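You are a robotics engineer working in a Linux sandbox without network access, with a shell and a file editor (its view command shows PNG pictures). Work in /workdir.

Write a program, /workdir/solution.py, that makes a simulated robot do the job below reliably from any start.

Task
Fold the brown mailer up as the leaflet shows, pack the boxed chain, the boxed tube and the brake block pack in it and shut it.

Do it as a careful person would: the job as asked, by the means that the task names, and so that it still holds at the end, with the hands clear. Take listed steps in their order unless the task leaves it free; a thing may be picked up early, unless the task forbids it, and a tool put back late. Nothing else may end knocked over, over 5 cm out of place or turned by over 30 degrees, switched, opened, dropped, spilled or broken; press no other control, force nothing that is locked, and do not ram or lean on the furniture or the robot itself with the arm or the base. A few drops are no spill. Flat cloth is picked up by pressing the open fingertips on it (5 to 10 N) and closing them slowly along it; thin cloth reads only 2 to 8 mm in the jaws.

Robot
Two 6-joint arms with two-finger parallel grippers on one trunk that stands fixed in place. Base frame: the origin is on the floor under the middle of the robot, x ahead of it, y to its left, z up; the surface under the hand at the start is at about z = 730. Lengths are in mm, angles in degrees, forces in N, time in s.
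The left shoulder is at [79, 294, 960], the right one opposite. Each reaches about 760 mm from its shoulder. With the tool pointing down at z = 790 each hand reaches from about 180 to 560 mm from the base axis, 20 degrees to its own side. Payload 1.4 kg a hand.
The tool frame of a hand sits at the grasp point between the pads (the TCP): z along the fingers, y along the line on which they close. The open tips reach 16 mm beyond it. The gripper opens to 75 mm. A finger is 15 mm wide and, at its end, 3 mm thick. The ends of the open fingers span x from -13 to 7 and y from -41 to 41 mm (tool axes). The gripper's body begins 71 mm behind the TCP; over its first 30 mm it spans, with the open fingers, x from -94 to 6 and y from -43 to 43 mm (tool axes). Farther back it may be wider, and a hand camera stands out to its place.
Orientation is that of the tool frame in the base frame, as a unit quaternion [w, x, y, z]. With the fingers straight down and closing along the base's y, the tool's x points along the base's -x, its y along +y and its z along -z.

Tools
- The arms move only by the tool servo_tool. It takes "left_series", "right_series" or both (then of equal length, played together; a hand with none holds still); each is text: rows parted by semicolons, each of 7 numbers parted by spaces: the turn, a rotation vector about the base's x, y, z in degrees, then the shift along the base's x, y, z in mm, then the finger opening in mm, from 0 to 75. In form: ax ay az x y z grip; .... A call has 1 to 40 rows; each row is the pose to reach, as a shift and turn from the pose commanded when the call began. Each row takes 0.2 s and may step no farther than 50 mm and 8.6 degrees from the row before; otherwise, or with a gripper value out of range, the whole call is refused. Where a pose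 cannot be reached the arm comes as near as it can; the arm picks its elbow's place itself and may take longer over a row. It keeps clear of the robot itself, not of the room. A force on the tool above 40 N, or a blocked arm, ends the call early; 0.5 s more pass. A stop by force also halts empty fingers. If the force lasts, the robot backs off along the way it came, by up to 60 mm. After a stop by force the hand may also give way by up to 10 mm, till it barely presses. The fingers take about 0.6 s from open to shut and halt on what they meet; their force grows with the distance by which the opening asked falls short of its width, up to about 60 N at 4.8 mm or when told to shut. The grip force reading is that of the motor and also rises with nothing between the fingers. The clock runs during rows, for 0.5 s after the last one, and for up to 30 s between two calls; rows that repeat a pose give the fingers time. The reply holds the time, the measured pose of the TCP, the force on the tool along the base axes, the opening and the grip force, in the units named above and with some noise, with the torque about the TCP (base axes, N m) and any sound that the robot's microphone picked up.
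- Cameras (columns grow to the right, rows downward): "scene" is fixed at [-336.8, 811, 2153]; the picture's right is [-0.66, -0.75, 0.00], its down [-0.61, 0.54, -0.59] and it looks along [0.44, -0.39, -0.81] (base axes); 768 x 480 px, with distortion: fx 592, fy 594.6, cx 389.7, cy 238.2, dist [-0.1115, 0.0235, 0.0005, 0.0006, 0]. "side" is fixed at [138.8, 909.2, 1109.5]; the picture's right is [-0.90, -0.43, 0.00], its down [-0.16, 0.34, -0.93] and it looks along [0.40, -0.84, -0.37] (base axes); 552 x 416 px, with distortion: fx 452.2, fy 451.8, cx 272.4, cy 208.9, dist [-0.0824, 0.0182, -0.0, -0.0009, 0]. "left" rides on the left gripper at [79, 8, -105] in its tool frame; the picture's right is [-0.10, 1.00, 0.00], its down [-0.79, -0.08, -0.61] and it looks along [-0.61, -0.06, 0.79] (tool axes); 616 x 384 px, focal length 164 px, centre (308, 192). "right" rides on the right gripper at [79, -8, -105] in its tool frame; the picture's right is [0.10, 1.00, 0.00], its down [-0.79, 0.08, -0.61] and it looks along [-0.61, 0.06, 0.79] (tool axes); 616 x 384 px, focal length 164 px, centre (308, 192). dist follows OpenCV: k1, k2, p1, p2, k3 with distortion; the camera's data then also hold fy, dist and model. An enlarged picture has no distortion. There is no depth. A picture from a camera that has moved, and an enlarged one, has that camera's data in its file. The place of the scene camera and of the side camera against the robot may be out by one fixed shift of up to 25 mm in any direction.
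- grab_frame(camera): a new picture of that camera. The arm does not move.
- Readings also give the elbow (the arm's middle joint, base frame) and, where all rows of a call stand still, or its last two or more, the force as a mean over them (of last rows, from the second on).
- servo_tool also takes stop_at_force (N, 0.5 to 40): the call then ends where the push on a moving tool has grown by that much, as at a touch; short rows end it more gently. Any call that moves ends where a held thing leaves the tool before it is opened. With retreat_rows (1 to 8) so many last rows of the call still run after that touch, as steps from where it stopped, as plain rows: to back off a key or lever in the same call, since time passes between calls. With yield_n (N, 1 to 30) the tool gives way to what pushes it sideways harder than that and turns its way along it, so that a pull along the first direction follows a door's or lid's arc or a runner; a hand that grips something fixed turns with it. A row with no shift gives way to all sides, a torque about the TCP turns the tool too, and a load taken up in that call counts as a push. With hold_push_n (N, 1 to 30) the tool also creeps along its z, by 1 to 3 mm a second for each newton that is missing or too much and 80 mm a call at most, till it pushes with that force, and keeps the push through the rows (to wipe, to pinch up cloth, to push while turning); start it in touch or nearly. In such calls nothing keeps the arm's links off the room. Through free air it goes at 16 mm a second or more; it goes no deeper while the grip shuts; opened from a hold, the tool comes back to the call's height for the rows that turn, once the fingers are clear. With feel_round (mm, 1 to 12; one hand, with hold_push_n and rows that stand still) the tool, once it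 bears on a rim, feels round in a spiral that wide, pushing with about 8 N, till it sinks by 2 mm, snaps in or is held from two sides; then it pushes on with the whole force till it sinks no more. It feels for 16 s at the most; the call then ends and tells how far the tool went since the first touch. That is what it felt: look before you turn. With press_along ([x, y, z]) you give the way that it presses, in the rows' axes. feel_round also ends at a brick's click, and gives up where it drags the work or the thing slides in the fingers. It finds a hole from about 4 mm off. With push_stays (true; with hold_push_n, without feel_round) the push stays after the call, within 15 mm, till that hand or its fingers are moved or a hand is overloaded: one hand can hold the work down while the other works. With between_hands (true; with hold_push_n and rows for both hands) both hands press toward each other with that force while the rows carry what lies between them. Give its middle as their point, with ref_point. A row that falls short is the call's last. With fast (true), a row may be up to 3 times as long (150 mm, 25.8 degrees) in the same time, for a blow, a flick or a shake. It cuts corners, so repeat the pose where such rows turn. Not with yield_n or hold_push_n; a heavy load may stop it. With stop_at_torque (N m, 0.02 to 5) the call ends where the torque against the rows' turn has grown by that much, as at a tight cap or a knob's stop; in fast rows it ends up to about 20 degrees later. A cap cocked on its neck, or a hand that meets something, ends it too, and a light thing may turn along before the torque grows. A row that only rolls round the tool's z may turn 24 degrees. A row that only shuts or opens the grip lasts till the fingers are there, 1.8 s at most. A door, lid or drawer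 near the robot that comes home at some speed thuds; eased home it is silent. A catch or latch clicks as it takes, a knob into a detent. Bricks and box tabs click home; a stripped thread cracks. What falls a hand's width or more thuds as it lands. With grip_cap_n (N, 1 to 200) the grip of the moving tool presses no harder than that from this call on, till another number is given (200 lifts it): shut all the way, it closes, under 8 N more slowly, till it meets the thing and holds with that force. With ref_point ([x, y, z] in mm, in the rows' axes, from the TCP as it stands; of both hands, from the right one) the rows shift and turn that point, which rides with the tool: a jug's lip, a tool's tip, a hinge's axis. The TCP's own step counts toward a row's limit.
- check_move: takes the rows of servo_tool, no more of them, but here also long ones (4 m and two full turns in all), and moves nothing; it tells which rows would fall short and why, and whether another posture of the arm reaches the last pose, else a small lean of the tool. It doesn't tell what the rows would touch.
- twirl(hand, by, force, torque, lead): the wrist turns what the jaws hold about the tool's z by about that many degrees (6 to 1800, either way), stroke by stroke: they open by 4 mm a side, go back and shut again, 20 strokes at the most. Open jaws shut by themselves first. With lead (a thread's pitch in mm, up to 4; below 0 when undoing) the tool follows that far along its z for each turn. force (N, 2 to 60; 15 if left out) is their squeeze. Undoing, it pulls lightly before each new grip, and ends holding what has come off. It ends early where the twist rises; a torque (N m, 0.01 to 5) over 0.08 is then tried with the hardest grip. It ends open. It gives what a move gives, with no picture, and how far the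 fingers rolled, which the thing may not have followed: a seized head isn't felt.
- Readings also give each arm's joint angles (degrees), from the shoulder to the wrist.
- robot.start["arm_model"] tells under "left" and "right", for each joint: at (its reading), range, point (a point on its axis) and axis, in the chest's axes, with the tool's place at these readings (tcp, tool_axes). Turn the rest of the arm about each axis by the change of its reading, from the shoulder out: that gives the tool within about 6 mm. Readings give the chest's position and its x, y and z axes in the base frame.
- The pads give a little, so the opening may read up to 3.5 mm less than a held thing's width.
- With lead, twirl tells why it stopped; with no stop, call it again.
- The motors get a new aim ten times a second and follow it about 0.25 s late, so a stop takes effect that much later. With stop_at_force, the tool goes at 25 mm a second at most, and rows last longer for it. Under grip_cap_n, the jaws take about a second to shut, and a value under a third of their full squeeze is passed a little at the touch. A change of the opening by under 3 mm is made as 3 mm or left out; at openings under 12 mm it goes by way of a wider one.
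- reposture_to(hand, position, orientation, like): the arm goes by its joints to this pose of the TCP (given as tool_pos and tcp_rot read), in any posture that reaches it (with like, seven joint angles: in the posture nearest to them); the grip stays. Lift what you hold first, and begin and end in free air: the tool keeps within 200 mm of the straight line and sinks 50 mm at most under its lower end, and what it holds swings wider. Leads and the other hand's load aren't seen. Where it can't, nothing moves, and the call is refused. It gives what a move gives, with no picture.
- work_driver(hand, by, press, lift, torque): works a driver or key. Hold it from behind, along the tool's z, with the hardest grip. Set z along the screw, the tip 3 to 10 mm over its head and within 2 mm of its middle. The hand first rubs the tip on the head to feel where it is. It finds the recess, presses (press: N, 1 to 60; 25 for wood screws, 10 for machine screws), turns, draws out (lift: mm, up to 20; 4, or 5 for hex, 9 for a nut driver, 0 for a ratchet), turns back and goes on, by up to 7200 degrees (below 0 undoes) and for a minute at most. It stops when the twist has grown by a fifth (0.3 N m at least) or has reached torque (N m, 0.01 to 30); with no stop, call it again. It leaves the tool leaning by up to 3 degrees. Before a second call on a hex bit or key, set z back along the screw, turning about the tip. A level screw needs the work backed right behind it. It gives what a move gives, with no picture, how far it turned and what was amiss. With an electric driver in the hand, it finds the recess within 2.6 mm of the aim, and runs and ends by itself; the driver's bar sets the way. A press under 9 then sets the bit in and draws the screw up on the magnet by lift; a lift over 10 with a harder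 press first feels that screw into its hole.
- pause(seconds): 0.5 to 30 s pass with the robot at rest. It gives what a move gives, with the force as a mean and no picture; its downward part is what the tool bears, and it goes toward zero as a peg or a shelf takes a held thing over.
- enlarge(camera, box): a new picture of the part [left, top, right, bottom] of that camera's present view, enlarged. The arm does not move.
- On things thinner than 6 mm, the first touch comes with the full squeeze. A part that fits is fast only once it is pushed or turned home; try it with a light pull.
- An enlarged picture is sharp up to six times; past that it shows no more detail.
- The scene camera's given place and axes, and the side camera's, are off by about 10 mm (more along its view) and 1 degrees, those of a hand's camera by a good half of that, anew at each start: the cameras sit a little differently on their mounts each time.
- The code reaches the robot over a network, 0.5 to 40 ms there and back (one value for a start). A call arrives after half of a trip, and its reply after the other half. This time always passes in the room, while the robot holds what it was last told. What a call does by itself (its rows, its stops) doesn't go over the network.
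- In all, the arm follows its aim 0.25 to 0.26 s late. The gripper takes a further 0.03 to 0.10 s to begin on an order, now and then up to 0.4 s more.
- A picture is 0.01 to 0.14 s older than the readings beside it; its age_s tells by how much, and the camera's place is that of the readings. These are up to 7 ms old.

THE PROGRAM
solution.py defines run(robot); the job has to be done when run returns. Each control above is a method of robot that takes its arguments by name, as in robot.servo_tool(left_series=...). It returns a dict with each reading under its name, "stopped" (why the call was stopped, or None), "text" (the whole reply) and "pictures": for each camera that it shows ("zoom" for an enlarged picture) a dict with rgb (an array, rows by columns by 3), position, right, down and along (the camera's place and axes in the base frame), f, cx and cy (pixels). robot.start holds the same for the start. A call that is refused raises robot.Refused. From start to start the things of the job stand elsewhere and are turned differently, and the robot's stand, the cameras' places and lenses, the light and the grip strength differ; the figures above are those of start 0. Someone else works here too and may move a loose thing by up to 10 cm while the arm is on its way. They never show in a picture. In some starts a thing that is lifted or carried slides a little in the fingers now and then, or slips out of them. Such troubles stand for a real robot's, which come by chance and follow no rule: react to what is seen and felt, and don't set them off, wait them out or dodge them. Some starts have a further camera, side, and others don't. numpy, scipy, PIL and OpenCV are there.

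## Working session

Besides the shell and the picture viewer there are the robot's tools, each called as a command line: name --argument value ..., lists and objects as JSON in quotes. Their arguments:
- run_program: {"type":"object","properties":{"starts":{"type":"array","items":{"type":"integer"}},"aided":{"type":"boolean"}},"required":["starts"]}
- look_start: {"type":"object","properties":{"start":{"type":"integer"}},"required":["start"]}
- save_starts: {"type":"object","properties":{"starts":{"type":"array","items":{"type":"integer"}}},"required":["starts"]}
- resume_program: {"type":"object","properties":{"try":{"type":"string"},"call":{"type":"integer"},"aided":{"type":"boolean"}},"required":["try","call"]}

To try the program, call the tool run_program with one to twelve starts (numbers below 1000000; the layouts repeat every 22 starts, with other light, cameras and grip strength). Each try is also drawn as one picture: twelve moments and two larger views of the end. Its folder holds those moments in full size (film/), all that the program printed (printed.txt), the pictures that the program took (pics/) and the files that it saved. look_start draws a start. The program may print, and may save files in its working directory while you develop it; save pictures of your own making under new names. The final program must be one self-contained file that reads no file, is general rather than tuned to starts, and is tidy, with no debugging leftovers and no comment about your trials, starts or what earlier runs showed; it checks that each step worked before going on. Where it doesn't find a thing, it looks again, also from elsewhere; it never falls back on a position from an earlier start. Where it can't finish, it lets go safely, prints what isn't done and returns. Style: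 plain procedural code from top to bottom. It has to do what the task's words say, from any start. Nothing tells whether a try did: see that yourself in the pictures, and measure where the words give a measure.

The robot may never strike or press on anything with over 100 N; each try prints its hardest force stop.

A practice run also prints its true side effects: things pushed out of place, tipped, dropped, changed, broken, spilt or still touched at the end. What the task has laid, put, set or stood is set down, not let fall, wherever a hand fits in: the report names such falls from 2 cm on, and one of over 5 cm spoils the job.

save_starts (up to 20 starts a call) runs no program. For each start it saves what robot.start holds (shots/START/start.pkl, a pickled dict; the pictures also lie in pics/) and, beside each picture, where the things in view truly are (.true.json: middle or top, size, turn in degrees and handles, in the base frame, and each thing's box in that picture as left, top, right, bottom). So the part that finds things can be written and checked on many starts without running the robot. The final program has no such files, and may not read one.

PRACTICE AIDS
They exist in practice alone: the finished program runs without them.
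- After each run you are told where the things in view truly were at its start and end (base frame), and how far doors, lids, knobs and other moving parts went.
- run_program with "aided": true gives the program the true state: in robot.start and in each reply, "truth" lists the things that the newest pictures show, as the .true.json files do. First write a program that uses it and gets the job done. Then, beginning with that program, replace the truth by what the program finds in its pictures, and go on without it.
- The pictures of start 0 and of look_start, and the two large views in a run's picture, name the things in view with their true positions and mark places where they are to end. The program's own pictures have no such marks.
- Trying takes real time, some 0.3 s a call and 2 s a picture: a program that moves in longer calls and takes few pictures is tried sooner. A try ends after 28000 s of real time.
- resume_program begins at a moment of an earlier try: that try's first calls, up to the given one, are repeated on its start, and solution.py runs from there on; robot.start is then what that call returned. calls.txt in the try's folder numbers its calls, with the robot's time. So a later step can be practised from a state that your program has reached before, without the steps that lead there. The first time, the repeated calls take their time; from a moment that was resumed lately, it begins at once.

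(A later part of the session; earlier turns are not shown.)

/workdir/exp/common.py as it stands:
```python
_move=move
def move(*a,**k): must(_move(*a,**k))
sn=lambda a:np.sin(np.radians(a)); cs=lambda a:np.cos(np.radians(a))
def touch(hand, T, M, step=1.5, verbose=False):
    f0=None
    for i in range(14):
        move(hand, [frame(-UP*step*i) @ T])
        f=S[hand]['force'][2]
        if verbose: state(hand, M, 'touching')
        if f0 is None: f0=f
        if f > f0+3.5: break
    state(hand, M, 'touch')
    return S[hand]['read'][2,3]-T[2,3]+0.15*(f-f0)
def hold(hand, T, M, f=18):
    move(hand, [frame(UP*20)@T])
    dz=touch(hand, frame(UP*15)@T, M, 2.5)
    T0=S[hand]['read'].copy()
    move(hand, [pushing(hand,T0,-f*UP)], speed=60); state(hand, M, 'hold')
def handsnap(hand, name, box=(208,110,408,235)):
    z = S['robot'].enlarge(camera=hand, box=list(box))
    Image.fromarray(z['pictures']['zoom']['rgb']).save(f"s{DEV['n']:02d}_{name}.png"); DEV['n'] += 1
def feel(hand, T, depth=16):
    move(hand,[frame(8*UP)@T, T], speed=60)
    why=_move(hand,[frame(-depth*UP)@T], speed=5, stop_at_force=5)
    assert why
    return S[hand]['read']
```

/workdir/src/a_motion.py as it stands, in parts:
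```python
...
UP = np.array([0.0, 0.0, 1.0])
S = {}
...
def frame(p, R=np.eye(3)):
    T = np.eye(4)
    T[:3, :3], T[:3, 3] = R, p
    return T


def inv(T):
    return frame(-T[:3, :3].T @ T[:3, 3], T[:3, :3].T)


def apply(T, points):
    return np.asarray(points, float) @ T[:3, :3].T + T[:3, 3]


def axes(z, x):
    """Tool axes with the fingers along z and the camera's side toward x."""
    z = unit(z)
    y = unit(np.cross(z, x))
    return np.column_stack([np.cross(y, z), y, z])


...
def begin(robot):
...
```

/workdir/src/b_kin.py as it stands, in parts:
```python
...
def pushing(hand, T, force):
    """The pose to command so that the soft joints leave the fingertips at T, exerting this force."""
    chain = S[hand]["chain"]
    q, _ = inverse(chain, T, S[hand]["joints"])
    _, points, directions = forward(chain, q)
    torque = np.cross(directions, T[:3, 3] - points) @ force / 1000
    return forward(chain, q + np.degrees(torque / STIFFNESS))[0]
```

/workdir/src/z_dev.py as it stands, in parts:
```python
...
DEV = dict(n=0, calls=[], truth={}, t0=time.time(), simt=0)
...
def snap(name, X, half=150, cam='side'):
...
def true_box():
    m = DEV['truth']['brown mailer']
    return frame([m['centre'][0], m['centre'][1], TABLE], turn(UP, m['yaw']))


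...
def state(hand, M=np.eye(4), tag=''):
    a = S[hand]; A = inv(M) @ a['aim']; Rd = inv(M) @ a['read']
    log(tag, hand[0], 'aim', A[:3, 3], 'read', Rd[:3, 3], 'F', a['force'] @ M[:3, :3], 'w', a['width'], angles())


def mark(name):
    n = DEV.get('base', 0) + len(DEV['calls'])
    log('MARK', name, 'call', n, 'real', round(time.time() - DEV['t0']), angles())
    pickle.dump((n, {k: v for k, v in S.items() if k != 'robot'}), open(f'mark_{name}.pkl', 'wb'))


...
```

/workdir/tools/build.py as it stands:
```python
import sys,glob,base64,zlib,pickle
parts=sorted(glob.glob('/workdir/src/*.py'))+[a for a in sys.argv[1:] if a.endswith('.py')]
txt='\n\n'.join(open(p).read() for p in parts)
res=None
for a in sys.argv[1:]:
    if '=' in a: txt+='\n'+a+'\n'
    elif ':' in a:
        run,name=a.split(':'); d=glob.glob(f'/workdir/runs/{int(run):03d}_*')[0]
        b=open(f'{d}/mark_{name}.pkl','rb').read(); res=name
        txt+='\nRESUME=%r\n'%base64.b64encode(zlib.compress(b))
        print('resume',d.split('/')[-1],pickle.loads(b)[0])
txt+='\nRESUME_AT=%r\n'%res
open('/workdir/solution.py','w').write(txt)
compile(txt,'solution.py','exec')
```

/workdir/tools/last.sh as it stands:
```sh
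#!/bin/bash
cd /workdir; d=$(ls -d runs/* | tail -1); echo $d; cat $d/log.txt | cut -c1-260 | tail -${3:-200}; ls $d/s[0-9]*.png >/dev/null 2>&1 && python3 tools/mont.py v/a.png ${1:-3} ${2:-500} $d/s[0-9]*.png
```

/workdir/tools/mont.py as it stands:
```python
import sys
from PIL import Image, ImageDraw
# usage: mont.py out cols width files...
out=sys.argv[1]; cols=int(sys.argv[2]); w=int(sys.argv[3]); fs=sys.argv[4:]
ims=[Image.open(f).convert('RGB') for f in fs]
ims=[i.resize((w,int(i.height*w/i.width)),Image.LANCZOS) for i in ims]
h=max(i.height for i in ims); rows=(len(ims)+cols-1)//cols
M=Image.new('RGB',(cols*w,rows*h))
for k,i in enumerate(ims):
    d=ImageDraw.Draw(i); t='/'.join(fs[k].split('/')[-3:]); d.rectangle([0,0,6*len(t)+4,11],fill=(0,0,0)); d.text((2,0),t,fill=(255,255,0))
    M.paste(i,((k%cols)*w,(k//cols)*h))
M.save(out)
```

run_program --starts '[16]' --aided true

```text
start 16: the program ran to its end; ended at 18 s after 17 calls; force stops 0; side effects: none; picture: runs/016_start16/film.png
truly, at the start (base frame, mm): brown mailer middle [445.0, 162.0, 731.0], turned -106.0 degrees; boxed chain middle [477.0, -334.0, 749.0], turned -146.0 degrees; brown mailer inside top [449.0, 161.0, 733.0], turned -106.0 degrees; boxed tube middle [521.0, -403.0, 755.0], turned -149.0 degrees; brake block pack middle [436.0, -270.0, 748.0], turned -147.0 degrees; bicycle spares board middle [478.0, -335.0, 734.0], turned -147.0 degrees; brown mailer right front ear middle [327.0, 70.0, 731.0], turned to -0.0 degrees (shut 90.0, open 0.0); brown mailer front wall middle [360.0, 187.0, 731.0], turned to 0.0 degrees (shut 90.0, open 0.0); brown mailer right inner wall middle [391.0, -26.0, 731.0], turned to 0.0 degrees (shut 90.0, open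 0.0); brown mailer right outer wall middle [410.0, 38.0, 731.0], turned to -0.0 degrees (shut 90.0, open 0.0); brown mailer right wall top middle [400.0, 6.0, 731.0], turned to 0.0 degrees (shut 90.0, open 0.0); brown mailer right back ear middle [497.0, 21.0, 731.0], turned to 0.0 degrees (shut 90.0, open 0.0); brown mailer left front ear middle [394.0, 303.0, 731.0], turned to -0.0 degrees (shut 90.0, open 0.0); brown mailer back wall middle [532.0, 137.0, 731.0], turned to -0.0 degrees (shut 90.0, open 0.0); brown mailer left outer wall middle [481.0, 286.0, 731.0], turned to -0.0 degrees (shut 90.0, open 0.0); brown mailer right lid wing middle [587.0, 8.0, 731.0], turned to 0.0 degrees (shut 90.0, open 0.0)
truly, at the end (base frame, mm): brown mailer middle [452.0, 158.0, 732.0], turned -107.0 degrees; boxed chain middle [477.0, -334.0, 749.0], turned -146.0 degrees; brown mailer inside top [456.0, 157.0, 733.0], turned -107.0 degrees; boxed tube middle [521.0, -403.0, 755.0], turned -149.0 degrees; brake block pack middle [436.0, -270.0, 748.0], turned -147.0 degrees; brown mailer front wall middle [367.0, 184.0, 732.0], turned to 0.0 degrees (shut 90.0, open 0.0); brown mailer left front ear middle [403.0, 300.0, 732.0], turned to 0.0 degrees (shut 90.0, open 0.0); brown mailer left outer wall middle [490.0, 281.0, 732.0], turned to 0.0 degrees (shut 90.0, open 0.0); brown mailer left wall top middle [500.0, 313.0, 732.0], turned to 0.0 degrees (shut 90.0, open 0.0); brown mailer right front ear middle [332.0, 68.0, 732.0], turned to 0.0 degrees (shut 90.0, open 0.0); brown mailer back wall middle [538.0, 131.0, 732.0], turned to -0.0 degrees (shut 90.0, open 0.0); brown mailer right outer wall middle [414.0, 35.0, 732.0], turned to 0.1 degrees (shut 90.0, open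 0.0); brown mailer left back ear middle [572.0, 247.0, 732.0], turned to 0.0 degrees (shut 90.0, open 0.0); brown mailer left inner wall middle [510.0, 345.0, 732.0], turned to 0.0 degrees (shut 90.0, open 0.0); brown mailer right wall top middle [404.0, 2.0, 732.0], turned to -0.0 degrees (shut 90.0, open 0.0); brown mailer right back ear middle [500.0, 16.0, 732.0], turned to 0.0 degrees (shut 90.0, open 0.0)
truly, parts that move: brown mailer right front ear turns from 90 (shut) to 0 (open) degrees: -0 at the start, -0 to -0 on the way, 0 at the end; brown mailer front wall turns from 90 (shut) to 0 (open) degrees: 0 at the start, 0 to 3.1 on the way, 0 at the end; brown mailer right inner wall turns from 90 (shut) to 0 (open) degrees: 0 at the start, 0 to 0 on the way, 0 at the end; brown mailer right outer wall turns from 90 (shut) to 0 (open) degrees: -0 at the start, -0 to 0.3 on the way, 0.1 at the end; brown mailer right wall top turns from 90 (shut) to 0 (open) degrees: 0 at the start, 0 to 0 on the way, -0 at the end; brown mailer right back ear turns from 90 (shut) to 0 (open) degrees: 0 at the start, 0 to 0 on the way, 0 at the end; brown mailer left front ear turns from 90 (shut) to 0 (open) degrees: -0 at the start, -0 to -0 on the way, 0 at the end; brown mailer back wall turns from 90 (shut) to 0 (open) degrees: -0 at the start, -0 to -0 on the way, -0 at the end
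```

```bash
cd /workdir; tools/last.sh 2 600
```

```text
runs/016_start16
[2 5s] above [ -34.2 -131.6    4. ] [-34.3 -56.8   9.7] g0.1 T[-54.8 -99.   10. ] l aim [-35.  -89.3   5.2] read [-34.2 -94.2   6.8] F [-0.5  0.2  2.9] w 75.0 M445,162,731,-106,t0 
[3 7s] press [ -32.5 -133.8   -4.3] [-32.7 -59.    0.9] g0.0 T[116.8 -80.9  30. ] l aim [ -25.3 -104.1   -9.2] read [-32.6 -96.4  -1.7] F [ 0.1 -3.1 21.6] w 75.0 M445,162,731,-106,t0 
[5 8s] 70 [ -32.8 -131.2   -4.1] [-33.1 -60.7   1. ] g4.1 T[174.4   8.4  10. ] l aim [ -25.3 -104.1   -9.2] read [-32.9 -95.9  -1.6] F [ 1.2 -2.5 19.6] w 70.6 M444,163,732,-106,t0 
[6 8s] 66 [ -32.  -128.2   -4. ] [-32.2 -62.2   0.9] g3.3 T[ -96.1 -100.4   20. ] l aim [ -25.3 -104.1   -9.2] read [-32.1 -95.2  -1.6] F [ 0.3 -1.7 22.2] w 66.2 M444,163,732,-106,t0 
[7 9s] 62 [ -32.8 -126.5   -3.8] [-33.3 -63.3   0.9] g6.6 T[-170.3  -59.2   60. ] l aim [ -25.3 -104.1   -9.2] read [-33.  -94.9  -1.5] F [ 0.6  0.9 19.8] w 63.4 M443,163,732,-106,t0 
[8 10s] 58 [ -32.7 -126.3   -3.9] [-33.4 -65.7   0.6] g13.0 T[255.6 -93.2 -10. ] l aim [ -25.3 -104.1   -9.2] read [-33.1 -96.   -1.7] F [ 0.  -2.7 21.8] w 60.8 M444,163,732,-106,t0 
[10 12s] 5 [ -32.4 -126.2    0.1] [-33.  -67.4   1.1] g2.4 T[368.   95.1  60. ] l aim [ -23.2 -103.3   -5.1] read [-32.7 -96.8   0.6] F [-0.1 -4.1 10.7] w 58.8 M444,163,732,-106,t0 FW=3
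[11 13s] 10 [ -30.2 -124.7    4.6] [-31.2 -66.7   0.5] g0.0 T[271.9  67.6  80. ] l aim [-22.8 -95.6  -2.9] read [-30.7 -95.7   2.5] F [ 0.8 -4.9 11.9] w 58.2 M444,163,732,-106,t0 
[12 14s] 20 [ -30.  -122.9   13.2] [-31.4 -66.5  -0.5] g0.1 T[208.7 143.1 120. ] l aim [-22.4 -80.2  -1.7] read [-30.7 -94.7   6.3] F [-1.  -6.1  9.8] w 58.0 M444,163,732,-106,t0 
[13 15s] 30 [ -29.2 -113.5   20.4] [-30.  -60.1  -1.7] g0.0 T[204.6  48.3 120. ] l aim [-22.4 -65.8  -4.5] read [-29.6 -86.8   9.3] F [-0.9 -5.3 13.8] w 57.8 M449,160,732,-107,t0 
[15 15s] MARK up call 15 real 27 M449,160,732,-107,t0 
[16 17s] open [ -29.4 -127.2   28.4] [-30.6 -59.7  -2. ] g0.1 T[270.6  36.   30. ] l aim [-22.4 -65.8  -4.5] read [-30.  -93.5  13.2] F [ 1.3 -4.1 15.5] w 74.1 M449,160,732,-107,t0 
[17 18s] away [-24.4 -97.6  62.8] [-22.8 -26.2  40.7] g0.1 T[43.9 64.6 30. ] l aim [-22.4 -65.8  55.5] read [-23.6 -61.9  51.7] F [ 0.7  1.3 -2.1] w 74.8 M452,158,732,-107,t0 
[17 18s] MARK away call 17 real 31 M452,158,732,-107,t0 
[17 18s] real time 31.240172863006592
```

```bash
cd /workdir; cat >> exp/common.py <<'EOF'
def place(hand,T,n=2,tol=0.8,**k):
    move(hand,[T],**k)
    for i in range(n):
        e=T[:3,3]-S[hand]['read'][:3,3]
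        if np.linalg.norm(e)<tol: break
        move(hand,[frame(e)@S[hand]['aim']])
    return frame(S[hand]['aim'][:3,3]-T[:3,3])
EOF
cat > exp/e5.py <<'EOF'
def main(robot):
    begin(robot)
    M = true_box()
    def H(p,a,which,w):   # finger 'which' (+1: toward +v) at p, hand's top leaning toward +v by a
        R=axes((0,-sn(a),-cs(a)),(-1,0,0)); s=np.sign(R[1,1])*which
        return M@frame(p,R)@frame([0,-s*w/2,0])
    def tip(which):
        T=inv(M)@S['left']['read']; return apply(T,[0,np.sign(T[1,1])*which*S['left']['width']/2,0])
    def st(t): state('left',M,f'{t} {tip(-1)} {tip(1)} g{DEV["last"].get("left_grasp_force")} T{np.array(DEV["last"].get("left_torque",[0,0,0]))@M[:3,:3]*1000}')
    u=-35
    move('left',[H([u,-127,60],0,-1,75)],grip=75)
    a0=-4.5; zB=2.8
    B=[u,-49,zB]
    D=place('left',frame(6*UP)@H(B,a0,1,75),speed=60); st('above')
    move('left',[D@pushing('left',H(B,a0,1,75),-20*UP)],speed=15); st('press')
    move('left',[],grip=0,rest=5,grip_cap_n=7); st('shut')
    handsnap('left','shut')
    w=S['left']['width']; B=tip(1); B[2]=zB
    for a in (2.5,5,10,15,20,30):
        move('left',[pushing('left',H(B,a0+b,1,w),-24*UP) for b in (a-1.25,a)],speed=30); st(a)
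    handsnap('left','up')
    snap('up', apply(M,[0,-60,30]), 120, 'side')
    mark('up')
    move('left',[],grip=75,rest=3); st('open')
    move('left',[frame(60*UP)@S['left']['aim']]); st('away')
    mark('away')
EOF
python3 tools/build.py exp/common.py exp/e5.py
```

```text
(no output)
```

run_program --starts '[16]' --aided true

```text
start 16: the program ran to its end; ended at 27 s after 17 calls; force stops 0; side effects: none; picture: runs/017_start16/film.png
truly, at the start (base frame, mm): brown mailer middle [445.0, 162.0, 731.0], turned -106.0 degrees; boxed chain middle [477.0, -334.0, 749.0], turned -146.0 degrees; brown mailer inside top [449.0, 161.0, 733.0], turned -106.0 degrees; boxed tube middle [521.0, -403.0, 755.0], turned -149.0 degrees; brake block pack middle [436.0, -270.0, 748.0], turned -147.0 degrees; bicycle spares board middle [478.0, -335.0, 734.0], turned -147.0 degrees; brown mailer right front ear middle [327.0, 70.0, 731.0], turned to -0.0 degrees (shut 90.0, open 0.0); brown mailer front wall middle [360.0, 187.0, 731.0], turned to 0.0 degrees (shut 90.0, open 0.0); brown mailer right inner wall middle [391.0, -26.0, 731.0], turned to 0.0 degrees (shut 90.0, open 0.0); brown mailer right outer wall middle [410.0, 38.0, 731.0], turned to -0.0 degrees (shut 90.0, open 0.0); brown mailer right wall top middle [400.0, 6.0, 731.0], turned to 0.0 degrees (shut 90.0, open 0.0); brown mailer right back ear middle [497.0, 21.0, 731.0], turned to 0.0 degrees (shut 90.0, open 0.0); brown mailer left front ear middle [394.0, 303.0, 731.0], turned to -0.0 degrees (shut 90.0, open 0.0); brown mailer back wall middle [532.0, 137.0, 731.0], turned to -0.0 degrees (shut 90.0, open 0.0); brown mailer left outer wall middle [481.0, 286.0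, 731.0], turned to -0.0 degrees (shut 90.0, open 0.0); brown mailer right lid wing middle [587.0, 8.0, 731.0], turned to 0.0 degrees (shut 90.0, open 0.0)
truly, at the end (base frame, mm): brown mailer middle [454.0, 153.0, 732.0], turned -107.0 degrees; boxed chain middle [477.0, -334.0, 749.0], turned -146.0 degrees; brown mailer inside top [458.0, 152.0, 733.0], turned -107.0 degrees; boxed tube middle [521.0, -403.0, 755.0], turned -149.0 degrees; brake block pack middle [436.0, -270.0, 748.0], turned -147.0 degrees; brown mailer front wall middle [368.0, 179.0, 732.0], turned to 0.1 degrees (shut 90.0, open 0.0); brown mailer left front ear middle [404.0, 294.0, 732.0], turned to 0.1 degrees (shut 90.0, open 0.0); brown mailer left outer wall middle [491.0, 277.0, 732.0], turned to 0.0 degrees (shut 90.0, open 0.0); brown mailer back wall middle [540.0, 128.0, 732.0], turned to -0.0 degrees (shut 90.0, open 0.0); brown mailer left wall top middle [500.0, 309.0, 732.0], turned to -0.0 degrees (shut 90.0, open 0.0); brown mailer right front ear middle [335.0, 62.0, 732.0], turned to 0.0 degrees (shut 90.0, open 0.0); brown mailer left back ear middle [573.0, 244.0, 732.0], turned to 0.0 degrees (shut 90.0, open 0.0); brown mailer right outer wall middle [417.0, 30.0, 732.0], turned to -0.0 degrees (shut 90.0, open 0.0); brown mailer left inner wall middle [510.0, 341.0, 732.0], turned to -0.0 degrees (shut 90.0, open 0.0); brown mailer right wall top middle [408.0, -3.0, 732.0], turned to 0.0 degrees (shut 90.0, open 0.0); brown mailer right back ear middle [504.0, 12.0, 732.0], turned to 0.0 degrees (shut 90.0, open 0.0)
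truly, parts that move: brown mailer right front ear turns from 90 (shut) to 0 (open) degrees: -0 at the start, -0 to -0 on the way, 0 at the end; brown mailer front wall turns from 90 (shut) to 0 (open) degrees: 0 at the start, 0 to 10.1 on the way, 0.1 at the end; brown mailer right inner wall turns from 90 (shut) to 0 (open) degrees: 0 at the start, 0 to 0 on the way, 0 at the end; brown mailer right outer wall turns from 90 (shut) to 0 (open) degrees: -0 at the start, -0 to 0.1 on the way, -0 at the end; brown mailer right wall top turns from 90 (shut) to 0 (open) degrees: 0 at the start, 0 to 0 on the way, 0 at the end; brown mailer right back ear turns from 90 (shut) to 0 (open) degrees: 0 at the start, 0 to 0 on the way, 0 at the end; brown mailer left front ear turns from 90 (shut) to 0 (open) degrees: -0 at the start, -0 to 0.1 on the way, 0.1 at the end; brown mailer back wall turns from 90 (shut) to 0 (open) degrees: -0 at the start, -0 to -0 on the way, -0 at the end
```

```bash
cd /workdir; tools/last.sh 2 600
```

```text
runs/017_start16
[4 6s] above [ -34.7 -123.9    1. ] [-34.8 -49.    6.3] g0.1 T[-12.3 -65.9  30. ] l aim [-36.1 -84.7   5.2] read [-34.7 -86.5   3.6] F [ 0.6  5.2 -3.9] w 75.0 M445,162,731,-106,t0 
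[5 9s] press [ -33.3 -129.7   -3.8] [-33.8 -55.2   0.2] g0.0 T[ 875.   -40.4 -100. ] l aim [ -23.  -102.7  -11.6] read [-33.5 -92.5  -1.8] F [ 2.7 -5.8 26.6] w 74.6 M445,162,731,-106,t0 
[6 15s] shut [ -33.2 -125.1   -4.4] [-33.6 -56.   -0.4] g4.8 T[ 843.4  -39.  -110. ] l aim [ -23.  -102.7  -11.6] read [-33.4 -90.6  -2.4] F [ 0.1 -5.2 26.9] w 69.2 M445,162,731,-106,t0 
[8 16s] 2.5 [ -32.4 -126.    -2.5] [-32.6 -56.9   0.2] g4.8 T[799.5 -30.8 -80. ] l aim [ -17.4 -106.   -10.5] read [-32.5 -91.5  -1.2] F [-0.7 -4.8 22.2] w 69.2 M445,162,731,-106,t0 FW=1
[9 18s] 5 [ -31.9 -124.4    0.9] [-32.5 -58.2   0.3] g13.9 T[607.1  59.6  90. ] l aim [-17.  -99.9  -9. ] read [-32.2 -91.3   0.6] F [ 0.8 -1.1 18.9] w 66.2 M445,162,731,-106,t0 FW=5
[10 19s] 10 [ -32.4 -122.8    5.4] [-33.4 -60.   -0.4] g13.5 T[718.3  70.7 -10. ] l aim [-16.4 -87.6  -7.1] read [-32.9 -91.4   2.5] F [-0.3 -4.4 19.3] w 63.1 M445,162,731,-106,t0 FW=10
[11 20s] 15 [ -31.3 -113.1    7.7] [-32.  -64.2  -0.8] g0.0 T[306.2 129.4  70. ] l aim [-16.  -75.3  -6.7] read [-31.7 -88.7   3.4] F [-0.2 -6.  16.9] w 49.6 M446,161,732,-106,t0 
[12 23s] 20 [-27.1 -69.5  -0.7] [-27.1 -69.4  -0.7] g0.1 T[-46.7  17.8  30. ] l aim [-15.8 -63.1  -7.8] read [-27.1 -69.5  -0.7] F [-2.5 -4.8 11. ] w 0.1 M441,161,732,-106,t0 
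[13 24s] 30 [-26.6 -65.7  -1.8] [-26.6 -65.7  -1.8] g0.0 T[  6.7 158.   50. ] l aim [-16.  -40.6 -14.1] read [-26.6 -65.7  -1.8] F [-1.7 -8.6  9.4] w 0.0 M443,159,732,-106,t0 
[15 24s] MARK up call 15 real 39 M443,159,732,-106,t0 
[16 26s] open [ -28.8 -129.2   31.6] [-29.5 -63.6  -2.2] g0.0 T[115.3 105.9   0. ] l aim [-16.  -40.6 -14.1] read [-29.2 -96.4  14.7] F [-0.5 -4.1 18.4] w 73.8 M444,159,732,-106,t0 
[17 27s] away [-19.5 -73.8  51.8] [-16.2  -1.1  33.8] g0.1 T[72.7 72.9 40. ] l aim [-16.  -40.6  45.9] read [-17.9 -37.5  42.8] F [ 2.1  1.5 -3.8] w 75.0 M454,153,732,-107,t0 
[17 27s] MARK away call 17 real 43 M454,153,732,-107,t0 
[17 27s] real time 43.16981601715088
```

```bash
cd /workdir; for r in 005 006 007; do echo == $r; (cat runs/${r}_*/log.txt 2>/dev/null || cat runs/${r}_*/printed.txt) | cut -c1-200 | tail -45; done; sed -n '/^def main/,$p' runs/007_start10/solution.py | head -60
```

```text
== 005
[1 4s]  l aim [-245.    0.   20.] read [-245.    -0.9   19.1] F [0.8 0.7 3.1] w 0.0 M368,15,731,-74,t0 
[2 7s]  r aim [60. 10. 20.] read [62.9 11.4 20.6] F [-0.7 -0.1  3.4] w 0.0 M368,15,731,-74,t0 
[18 19s] touch r aim [ 60.   10.  -10.5] read [60.2  8.7  1.5] F [ 6.9 -5.5 18.1] w 0.0 M368,15,731,-74,t0 
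[19 19s] NOTE 2.10 times; it has an f, cx and cy of its own 
[25 23s] touch l aim [-245.     0.    -2.5] read [-245.    -2.    -1.4] F [-2.6 -2.5  9.9] w 0.0 M368,15,731,-74,t0 
[26 24s]  l aim [-245.     0.     0.1] read [-245.1   -1.6   -1. ] F [-1.7  1.5 -0.7] w 0.0 M368,16,731,-74,t0 
[27 25s]  l aim [-235.     0.     0.1] read [-235.8   -1.1   -0.8] F [-1.1  3.9 -3.2] w 0.0 M368,16,731,-74,t0 
[28 26s]  l aim [-230.     0.     0.1] read [-230.8   -1.2   -0.8] F [-1.8  3.6 -4.1] w 0.0 M368,16,731,-74,t0 
[29 27s]  l aim [-226.     0.     0.1] read [-226.5   -0.6   -0.9] F [-0.5  2.3  0.9] w 0.0 M368,16,731,-74,t0 
[30 28s]  l aim [-222.     0.     0.1] read [-225.7   -1.1   -1. ] F [-8.4  3.6  2.9] w 0.0 M368,16,731,-74,t0 
[31 29s]  l aim [-218.     0.     0.1] read [-225.    -1.4   -1.5] F [-14.6   2.9  12. ] w 0.0 M368,16,731,-74,t0 
[32 30s]  l aim [-217.     0.     2.1] read [-225.    -1.4   -1.4] F [-14.1   3.    9.9] w 0.0 M368,16,731,-74,t0 
[33 31s]  l aim [-216.     0.     5.1] read [-225.1   -1.2   -0.6] F [-9.9  1.9  1.2] w 0.0 M368,16,731,-74,t0 
[34 32s]  l aim [-214.     0.    10.1] read [-216.7   -1.     6.7] F [-0.9  2.3 -4.4] w 0.0 M368,16,731,-74,t0 
[35 33s]  l aim [-208.     0.    20.1] read [-208.9    0.6   18. ] F [-1.1  2.5 -5.3] w 0.0 M368,16,731,-74,t0 
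[36 34s]  l aim [-200.     0.    30.1] read [-200.9    0.3   28.5] F [ 0.3  1.4 -4.6] w 0.0 M368,16,731,-74,t0 
[37 35s]  l aim [-170.     0.    40.1] read [-169.6   -3.    40. ] F [-1.6  0.9 -2.6] w 0.0 M368,16,731,-74,t0 
[38 37s]  l aim [-140.     0.    45.1] read [-140.2   -3.2   45.3] F [-0.2 -0.2 -2.6] w 0.0 M368,16,731,-74,t0 
[39 38s]  l aim [-120.     0.    45.1] read [-120.3   -2.7   46.2] F [-2.3 -3.7  2.3] w 0.0 M368,16,731,-74,t0 
[40 39s]  l aim [-100.     0.    45.1] read [-100.2   -2.6   45. ] F [-3.4 -3.7  3.3] w 0.0 M368,16,731,-74,t0 
[41 39s] NOTE 2.50 times; it has an f, cx and cy of its own 
[42 41s]  l aim [-200.    0.   45.] read [-201.3    1.8   42.7] F [ 0.8  2.2 -4.2] w 0.0 M368,16,731,-74,t0 
[43 41s] NOTE 2.50 times; it has an f, cx and cy of its own 
[44 45s]  l aim [-200.    0.   45.] read [-201.4    1.3   42.7] F [ 0.3  0.7 -3.8] w 0.0 M368,16,731,-74,t0 
[45 49s]  l aim [-200.    0.   45.] read [-201.4    1.3   42.7] F [-0.   2.1 -3.6] w 0.0 M368,16,731,-74,t0 
[46 52s]  l aim [-200.    0.   45.] read [-201.4    1.3   42.7] F [ 0.4  0.5 -3.7] w 0.0 M368,16,731,-74,t0 
[46 52s] real time 93.81389856338501
== 006
[2 6s]  r aim [60. 10. 15.] read [63.8  7.8 15.8] F [-0.1 -1.1  2.3] w 0.0 M368,15,731,-74,t0 
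[3 8s]  r aim [ 60.  10. -12.] read [61.2  8.4  1.2] F [ 7.2 -3.1 21.8] w 0.0 M368,15,731,-74,t0 
[3 8s] closed10
[9 13s] touch l aim [-240.    0.   -4.] read [-241.6   -0.5   -1.7] F [-0.1 -0.1 10.3] w 0.0 M368,15,731,-74,t0 
[10 15s]  l aim [-220.     0.    -0.5] read [-225.7   -0.2   -1. ] F [-4.6 -3.9  2.3] w 0.0 M368,16,731,-74,t0 
[11 16s]  l aim [-219.     0.     5.5] read [-225.6   -0.3    3.3] F [-4.1  1.4 -3.9] w 0.0 M368,16,731,-74,t0 LOW=2
[12 16s]  l aim [-216.     0.    11.5] read [-225.1   -0.9    7.7] F [-3.9  1.6 -4.5] w 0.0 M368,16,731,-74,t0 LIW=1 LOW=2 LWT=1
[13 17s]  l aim [-210.     0.    19.5] read [-222.8   -1.4   15.1] F [-2.1 -0.4 -4. ] w 0.0 M368,16,731,-74,t0 LIW=1 LWT=1
[15 19s]  l aim [-245.    0.   15.] read [-246.3   -0.8   13.8] F [ 2.   4.5 -3. ] w 0.0 M368,16,731,-74,t0 LIW=1 LWT=1
[15 19s] open20
[21 23s] touch l aim [-216.5   -0.     4.6] read [-217.3   -0.1    7.2] F [-1.6 -0.2 12.7] w 49.4 M368,16,731,-74,t0 LIW=1 LWT=1
[22 25s]  l aim [-196.5    0.     8.4] read [-214.2   -1.8    5.5] F [-10.5   2.9  15.3] w 50.2 M368,16,731,-74,t0 LIW=1 LWT=1
[23 26s]  l aim [-195.5    0.    14.4] read [-200.1   -1.5   11.3] F [-3.2  3.  -3.6] w 49.8 M368,16,731,-74,t0 LIW=1 LWT=1
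[24 27s]  l aim [-192.5   -0.    20.4] read [-193.9    0.8   18.6] F [-1.   1.2 -3.8] w 49.4 M368,16,731,-74,t0 LIW=1 LWT=1
[25 28s]  l aim [-186.5    0.    28.4] read [-188.1    0.8   26.1] F [-1.1  0.9 -5.4] w 49.4 M368,16,731,-74,t0 LIW=1 LWT=1
[27 29s]  l aim [-221.5    0.    23.6] read [-222.6    1.1   21.6] F [ 0.5  3.8 -3.2] w 49.4 M368,16,731,-74,t0 LIW=1 LWT=1
[27 29s] open45
[32 33s] touch l aim [-222.3    0.    15.7] read [-222.5   -2.7   16.8] F [-3.5 -1.9 10.7] w 49.4 M368,16,731,-74,t0 LIW=1 LWT=1
[33 35s]  l aim [-202.3    0.    18. ] read [-206.4   -2.9   16.8] F [-7.7  1.8  5. ] w 49.8 M368,16,731,-74,t0 LIW=1 LWT=1
[34 36s]  l aim [-201.3    0.    24. ] read [-206.3   -2.2   19.3] F [-5.1  2.3 -4.1] w 49.8 M368,16,731,-74,t0 LIW=1 LOW=1 LWT=1
[35 37s]  l aim [-198.3    0.    30. ] read [-205.2   -2.4   23.3] F [-6.2  2.9 -5.9] w 49.8 M368,16,731,-74,t0 LIW=1 LOW=2 LWT=1
[36 38s]  l aim [-192.3    0.    38. ] read [-203.8   -2.6   28.3] F [-8.8  4.1 -2.7] w 50.2 M368,16,731,-74,t0 LIW=4 LOW=2 LWT=4
[38 39s]  l aim [-227.3    0.    32.7] read [-228.     0.8   31.7] F [ 1.5 -3.4  1.3] w 49.4 M368,16,731,-74,t0 LIW=1 LWT=1
[38 39s] open55
[43 43s] touch l aim [-225.7    0.    18.5] read [-226.5   -2.3   20.1] F [-1.5 -2.   7.6] w 49.4 M368,16,731,-74,t0 LIW=1 LWT=1
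[44 44s]  l aim [-205.7    0.    21.3] read [-209.3   -2.2   20.1] F [-3.1 -0.6  3.3] w 49.4 M368,16,731,-74,t0 LIW=1 LOW=1 LWT=1
[45 45s]  l aim [-204.7    0.    27.3] read [-206.4   -0.9   23.7] F [-1.8  2.4 -4.6] w 49.8 M368,16,731,-74,t0 LIW=1 LOW=3 LWT=1
[46 46s]  l aim [-201.7    0.    33.3] read [-203.    -1.3   29.3] F [-3.   2.8 -5.4] w 49.8 M368,16,731,-74,t0 LIW=2 LOW=5 LWT=2
[47 47s]  l aim [-195.7    0.    41.3] read [-197.3   -1.7   37.9] F [-3.4  3.6 -4.4] w 49.8 M368,16,731,-74,t0 LIW=4 LOW=8 LWT=4
[49 48s]  l aim [-230.7    0.    35.5] read [-230.4    2.1   35. ] F [ 2.5 -3.4  3.8] w 49.4 M368,16,731,-74,t0 LIW=1 LWT=1
[49 48s] real time 96.39722609519958
== 007
[34 32s] NOTE left hand out of reach, approached as far as the arm can row 1 (row 1: the arm would meet the robot's body; short by 4.0 mm and 7.0 degrees)
[34 32s] 60 l aim [ -54.4 -126.2  -22.2] read [ -54.4 -126.2  -22.2] F [-0.6 -1.5 -8.4] w 0.0 M366,22,731,-75,t0 
[35 33s] NOTE left hand out of reach, approached as far as the arm can row 6 (row 6: the arm would meet the robot's body; short by 7.0 mm and 6.0 degrees)
[35 33s] NOTE the left wrist leant on something, up to 17 N 
[35 33s] rel l aim [ -54.5 -123.2  -18. ] read [ -54.5 -123.2  -18. ] F [-4.  -2.9 -9. ] w 0.0 M366,22,731,-75,t0 
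[36 34s] NOTE left hand out of reach, approached as far as the arm can row 1 (row 1: the arm would meet the robot's body; short by 7.0 mm and 8.0 degrees)
[36 34s] NOTE the left wrist leant on something, up to 16 N 
[36 34s] 90 l aim [ -54.5 -123.2  -18. ] read [ -54.5 -123.2  -18. ] F [-4.6 -3.5 -9.1] w 0.0 M366,22,731,-75,t0 
[37 36s] STOPPED stopped in row 7 (left hand): the force on the tool passed its limit at 43 N (the readings are from after the stop); the commanded pose is now the measured one
[37 36s] NOTE the left wrist leant on something, up to 15 N 
[37 36s] NOTE stops so far 1, the hardest at 43 N
[37 36s] NOTE stopped in row 7 (left hand) the force on the tool passed its limit at 43 N (the readings are from after the stop); the commanded pose is now the measured one
[37 36s] rel l aim [ -60.7 -124.6   -1.2] read [ -60.7 -124.6   -1.2] F [ 2.9 -0.7  1.2] w 0.0 M366,22,731,-75,t0 
[39 37s] NOTE left hand out of reach, approached as far as the arm can row 3 (row 3: the arm would meet the robot's body; short by 6.0 mm and 10.0 degrees)
[39 37s] NOTE stops so far 1, the hardest at 43 N
[39 37s] 90 l aim [ -62.1 -124.1   -5.7] read [ -62.1 -124.1   -5.7] F [ 0.8 -4.8  9. ] w 0.0 M366,22,731,-75,t0 
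[40 40s] NOTE left hand out of reach, approached as far as the arm can row 12 (row 12: the arm would meet the robot's body; short by 7.0 mm and 6.0 degrees)
[40 40s] NOTE the left wrist leant on something, up to 23 N 
[40 40s] NOTE stops so far 1, the hardest at 43 N
[40 40s] rel l aim [ -67.  -120.2  -10.3] read [ -67.  -120.2  -10.3] F [-3.9 -9.6 27.5] w 0.0 M366,23,731,-75,t0 
[42 41s] NOTE left hand out of reach, approached as far as the arm can row 1 (row 1: the arm would meet the robot's body; short by 7.0 mm and 8.0 degrees)
[42 41s] NOTE the left wrist leant on something, up to 22 N 
[42 41s] NOTE stops so far 1, the hardest at 43 N
[42 41s] 110 l aim [ -67.  -120.2  -10.3] read [ -67.  -120.2  -10.3] F [ -3.7 -10.4  27.6] w 0.0 M366,23,731,-75,t0 
[43 42s] STOPPED stopped in row 4 (left hand): the force on the tool passed its limit at 44 N (the readings are from after the stop); the commanded pose is now the measured one
[43 42s] NOTE the left wrist leant on something, up to 22 N 
[43 42s] NOTE stops so far 2, the hardest at 44 N
[43 42s] NOTE stopped in row 4 (left hand) the force on the tool passed its limit at 44 N (the readings are from after the stop); the commanded pose is now the measured one
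[43 42s] rel l aim [ -66.1 -123.3   -9. ] read [ -66.1 -123.3   -9. ] F [-0.2 -2.   5.4] w 0.0 M366,23,732,-75,t0 
[44 43s] NOTE left hand out of reach, approached as far as the arm can row 1 (row 1: the arm would meet the robot's body; short by 8.0 mm and 6.0 degrees)
[44 43s] NOTE stops so far 2, the hardest at 44 N
[44 43s] 130 l aim [ -66.2 -124.    -9.1] read [ -66.2 -124.    -9.1] F [ 1.6 -2.4  4.5] w 0.0 M365,23,731,-75,t0 
[45 46s] NOTE stops so far 2, the hardest at 44 N
[45 46s] rel l aim [-50.  -80.8   9.4] read [ -69.4 -118.9    0.6] F [  2.7 -12.2   3.6] w 0.0 M367,23,732,-75,t0 
[47 49s] STOPPED stopped in row 9 (left hand): the force on the tool passed its limit at 40 N (the readings are from after the stop); the commanded pose is now the measured one
[47 49s] NOTE stops so far 3, the hardest at 44 N
[47 49s] NOTE stopped in row 9 (left hand) the force on the tool passed its limit at 40 N (the readings are from after the stop); the commanded pose is now the measured one
[47 49s] 150 l aim [ -70.9 -122.     2.2] read [ -70.9 -122.     2.2] F [ 3.2 -3.   1. ] w 0.0 M367,23,731,-75,t0 
[48 52s] NOTE stops so far 3, the hardest at 44 N
[48 52s] rel l aim [-50.  -64.   14.1] read [ -69.3 -116.8    2.5] F [  6.  -13.4  -8.7] w 0.0 M367,23,732,-75,t0 
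[49 57s] NOTE stops so far 3, the hardest at 44 N
[49 57s]  l aim [-50.  -64.   14.1] read [ -69.3 -116.9    2.5] F [  6.4 -12.5  -9.2] w 0.0 M367,23,732,-75,t0 
[50 61s] NOTE stops so far 3, the hardest at 44 N
[50 61s]  l aim [-50.  -64.   14.1] read [ -69.3 -116.9    2.5] F [  5.9 -14.1  -8.7] w 0.0 M367,23,732,-75,t0 
[50 61s] real time 93.30688309669495
def main(robot):
    begin(robot)
    M = true_box()
    sn=lambda a:np.sin(np.radians(a)); cs=lambda a:np.cos(np.radians(a))
    def P(p, z=(0,0,-1), x=(0,-1,0)): return M @ frame(p, axes(z, x))
    Q=lambda v,z,a=12: P([-50,v,z],(0,sn(a),-cs(a)),(-1,0,0))
    move('left', [Q(-135,150),Q(-135,10)], grip=0)
    zr=(-0.7,0,-1)
    move('right', [P([65,20,100],zr), P([65,20,15],zr)], grip=0, rest=0); state('right', M)
    move('right', [P([65,20,-12],zr)], speed=20); state('right', M)
    z0=4+touch('left', Q(-135,4), M, step=2)+1.2
    move('left', [Q(-135,z0),Q(-117,z0)], speed=30); state('left', M)
    def arc(th,r,off,a=12): return Q(-59-r*cs(th)-off*sn(th), z0+r*sn(th)-off*cs(th),a)
    for th in (10,20,30,40):
        move('left', [arc(th,57,0,12+th/2)], speed=30); state('left', M, th)
    snap('40', apply(M,[0,-60,30]), 120, 'side')
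    move('left', [Q(-125,25,35)], speed=30); state('left', M, 'rel')
    move('left', [Q(-128,5,45),Q(-116,5,45)], speed=30); state('left', M, 'under')
    last=10
    for top in (60,90,90,110,130,150):
        move('left', [arc(th,50,5,max(12,45-max(0,th-45))) for th in np.arange(last,top+1,10)], speed=60); state('left', M, top)
        last=max(10,top-60)
        move('left', [arc(th,50,5,max(12,45-max(0,th-45))) for th in np.arange(top,last-1,-10)], speed=60); state('left', M, 'rel')
        if top in (90,130): snap(str(top), apply(M,[0,-60,30]), 120, 'side')
    for i in range(2):
        note(robot.pause(seconds=4)); state('left', M)
```

```bash
cd /workdir; cat > exp/e6.py <<'EOF'
def main(robot):
    begin(robot)
    M = true_box()
    def P(p, z=(0,0,-1), x=(0,-1,0)): return M @ frame(p, axes(z, x))
    def H(u,z,a,w):   # lower finger at u,z ; fingers point to +u by a
        R=axes((sn(a),0,-cs(a)),(0,-1,0)); s=-np.sign(R[0,1])
        return M@frame([u,0,z],R)@frame([0,-s*w/2,0])
    def st(t): state('left',M,t)
    move('left', [H(-238,120,55,30),H(-238,10,55,30)], grip=30); S['right']['grip']=0
    hold('right', P([30,10,0],(-0.55,0.25,-1),(0,1,0)), M, 22)
    M=true_box()
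    z0=6+touch('left', H(-238,6,55,30), M, step=1.5)
    for u in (-228,-224,-220,-215,-210):
        move('left', [H(u,z0-1,55,30)], speed=20); st(u)
    def arc(th,r,off,a,w=30): return H(-98.3-r*cs(th)-off*sn(th), z0+r*sn(th)-off*cs(th),a,w)
    for th in (10,20,30,40):
        move('left', [arc(th,108,0,55-th*0.8)], speed=60); st(th)
    move('left', [arc(45,100,0,25,0)], speed=60,grip=30); st(45)
    move('left', [arc(55,90,0,35,0)], speed=60); st(55)
    snap('a', apply(M,[-120,0,30]), 160, 'side')
    snap('a', apply(M,[-120,0,30]), 160, 'scene')
    mark('up')
    for th in (40,30,20,10):
        move('left', [arc(th,108,0,55-th*0.8)], speed=60); st(th)
EOF
python3 tools/build.py exp/common.py exp/e6.py
```

```text
(no output)
```

run_program --starts '[16]' --aided true

```text
start 16: the program ran to its end; ended at 3 s after 1 calls; force stops 0; side effects: none; picture: runs/018_start16/film.png
truly, at the start (base frame, mm): brown mailer middle [445.0, 162.0, 731.0], turned -106.0 degrees; boxed chain middle [477.0, -334.0, 749.0], turned -146.0 degrees; brown mailer inside top [449.0, 161.0, 733.0], turned -106.0 degrees; boxed tube middle [521.0, -403.0, 755.0], turned -149.0 degrees; brake block pack middle [436.0, -270.0, 748.0], turned -147.0 degrees; bicycle spares board middle [478.0, -335.0, 734.0], turned -147.0 degrees; brown mailer right front ear middle [327.0, 70.0, 731.0], turned to -0.0 degrees (shut 90.0, open 0.0); brown mailer front wall middle [360.0, 187.0, 731.0], turned to 0.0 degrees (shut 90.0, open 0.0); brown mailer right inner wall middle [391.0, -26.0, 731.0], turned to 0.0 degrees (shut 90.0, open 0.0); brown mailer right outer wall middle [410.0, 38.0, 731.0], turned to -0.0 degrees (shut 90.0, open 0.0);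 brown mailer right wall top middle [400.0, 6.0, 731.0], turned to 0.0 degrees (shut 90.0, open 0.0); brown mailer right back ear middle [497.0, 21.0, 731.0], turned to 0.0 degrees (shut 90.0, open 0.0); brown mailer left front ear middle [394.0, 303.0, 731.0], turned to -0.0 degrees (shut 90.0, open 0.0); brown mailer back wall middle [532.0, 137.0, 731.0], turned to -0.0 degrees (shut 90.0, open 0.0); brown mailer left outer wall middle [481.0, 286.0, 731.0], turned to -0.0 degrees (shut 90.0, open 0.0); brown mailer right lid wing middle [587.0, 8.0, 731.0], turned to 0.0 degrees (shut 90.0, open 0.0)
truly, at the end (base frame, mm): brown mailer middle [445.0, 162.0, 731.0], turned -106.0 degrees; boxed chain middle [477.0, -334.0, 749.0], turned -146.0 degrees; brown mailer inside top [449.0, 161.0, 733.0], turned -106.0 degrees; boxed tube middle [521.0, -403.0, 755.0], turned -149.0 degrees; brake block pack middle [436.0, -270.0, 748.0], turned -147.0 degrees; brown mailer left front ear middle [394.0, 303.0, 731.0], turned to -0.0 degrees (shut 90.0, open 0.0); brown mailer left outer wall middle [481.0, 286.0, 731.0], turned to -0.0 degrees (shut 90.0, open 0.0); brown mailer left wall top middle [491.0, 319.0, 731.0], turned to 0.0 degrees (shut 90.0, open 0.0); brown mailer left inner wall middle [500.0, 351.0, 731.0], turned to 0.0 degrees (shut 90.0, open 0.0); brown mailer front wall middle [360.0, 187.0, 731.0], turned to 0.0 degrees (shut 90.0, open 0.0); brown mailer left back ear middle [564.0, 254.0, 731.0], turned to 0.0 degrees (shut 90.0, open 0.0); bicycle spares board middle [478.0, -335.0, 734.0], turned -147.0 degrees; brown mailer back wall middle [532.0, 137.0, 731.0], turned to -0.0 degrees (shut 90.0, open 0.0); brown mailer left lid wing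 middle [647.0, 218.0, 731.0], turned to 0.0 degrees (shut 90.0, open 0.0); brown mailer right front ear middle [327.0, 70.0, 731.0], turned to -0.0 degrees (shut 90.0, open 0.0); brown mailer right outer wall middle [410.0, 38.0, 731.0], turned to -0.0 degrees (shut 90.0, open 0.0)
truly, parts that move: brown mailer right front ear turns from 90 (shut) to 0 (open) degrees: -0 at the start, -0 to -0 on the way, -0 at the end; brown mailer front wall turns from 90 (shut) to 0 (open) degrees: 0 at the start, 0 to 0 on the way, 0 at the end; brown mailer right inner wall turns from 90 (shut) to 0 (open) degrees: 0 at the start, 0 to 0 on the way, 0 at the end; brown mailer right outer wall turns from 90 (shut) to 0 (open) degrees: -0 at the start, -0 to -0 on the way, -0 at the end; brown mailer right wall top turns from 90 (shut) to 0 (open) degrees: 0 at the start, 0 to 0 on the way, 0 at the end; brown mailer right back ear turns from 90 (shut) to 0 (open) degrees: 0 at the start, 0 to 0 on the way, 0 at the end; brown mailer left front ear turns from 90 (shut) to 0 (open) degrees: -0 at the start, -0 to -0 on the way, -0 at the end; brown mailer back wall turns from 90 (shut) to 0 (open) degrees: -0 at the start, -0 to -0 on the way, -0 at the end
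```

```bash
cd /workdir; tools/last.sh 2 600
```

```text
runs/018_start16
[1 3s] NOTE left hand out of reach, approached as far as the arm can row 10 (row 10: joint 4 at its end (1 is at the shoulder); short by 21.0 mm and 3.0 degrees)
[1 3s]   File "solution.py", line 307, in main
    move('left', [H(-238,120,55,30),H(-238,10,55,30)], grip=30); S['right']['grip']=0
  File "solution.py", line 265, in move
    def move(*a,**k): must(_move(*a,**k))
  File "solution.py", line 249, in must
    if why: raise RuntimeError(why)
RuntimeError: row 10 (row 10: joint 4 at its end (1 is at the shoulder); short by 21.0 mm and 3.0 degrees)
[1 3s] real time 1.6720101833343506
```

```bash
cd /workdir; cat tools/lib.py; python3 - <<'EOF'
import pickle,numpy as np
np.set_printoptions(precision=2,suppress=True,linewidth=200)
s=pickle.load(open('shots/16/start.pkl','rb'))
for k,v in s['arm_model']['left'].items(): print(k,np.array(v))
EOF
```

```text
import glob,pickle,json,sys
for _p in sorted(glob.glob('/workdir/src/*.py')): exec(compile(open(_p).read(),_p,'exec'))
class FakeRobot:
    def __init__(s,n): s.start=pickle.load(open(f'/workdir/shots/{n}/start.pkl','rb'))
def truth_of(n):
    T={}
    for f in glob.glob(f'/workdir/shots/{n}/pics/*.true.json'):
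        for t in json.load(open(f))['things']: T[t['name']]=t
    return T
def log(*a): print(*a)
at [41.76 12.56  0.   83.56 83.46 89.47 41.18]
range [[-148.  173.]
 [ -88.  118.]
 [   0.    0.]
 [   2.  175.]
 [ -88.   88.]
 [   2.  178.]
 [-118.  118.]]
point [[ 60.  300.  -40.9]
 [ 74.9 286.7   0. ]
 [ 74.9 286.7   0. ]
 [117.7 248.4 257.7]
 [304.2  81.9 291.2]
 [334.1  55.3 217.5]
 [304.6  81.2 181.9]]
axis [[ 0.    0.   -1.  ]
 [ 0.67  0.75  0.  ]
 [ 0.    0.    0.  ]
 [ 0.67  0.75  0.  ]
 [ 0.67  0.75  0.  ]
 [ 0.75 -0.67  0.01]
 [ 0.    0.01  1.  ]]
slides [False False False False False False False]
tcp [260.5  80.1  50.9]
tool_axes [[-1.    0.01  0.  ]
 [ 0.01  1.   -0.01]
 [-0.   -0.01 -1.  ]]
```

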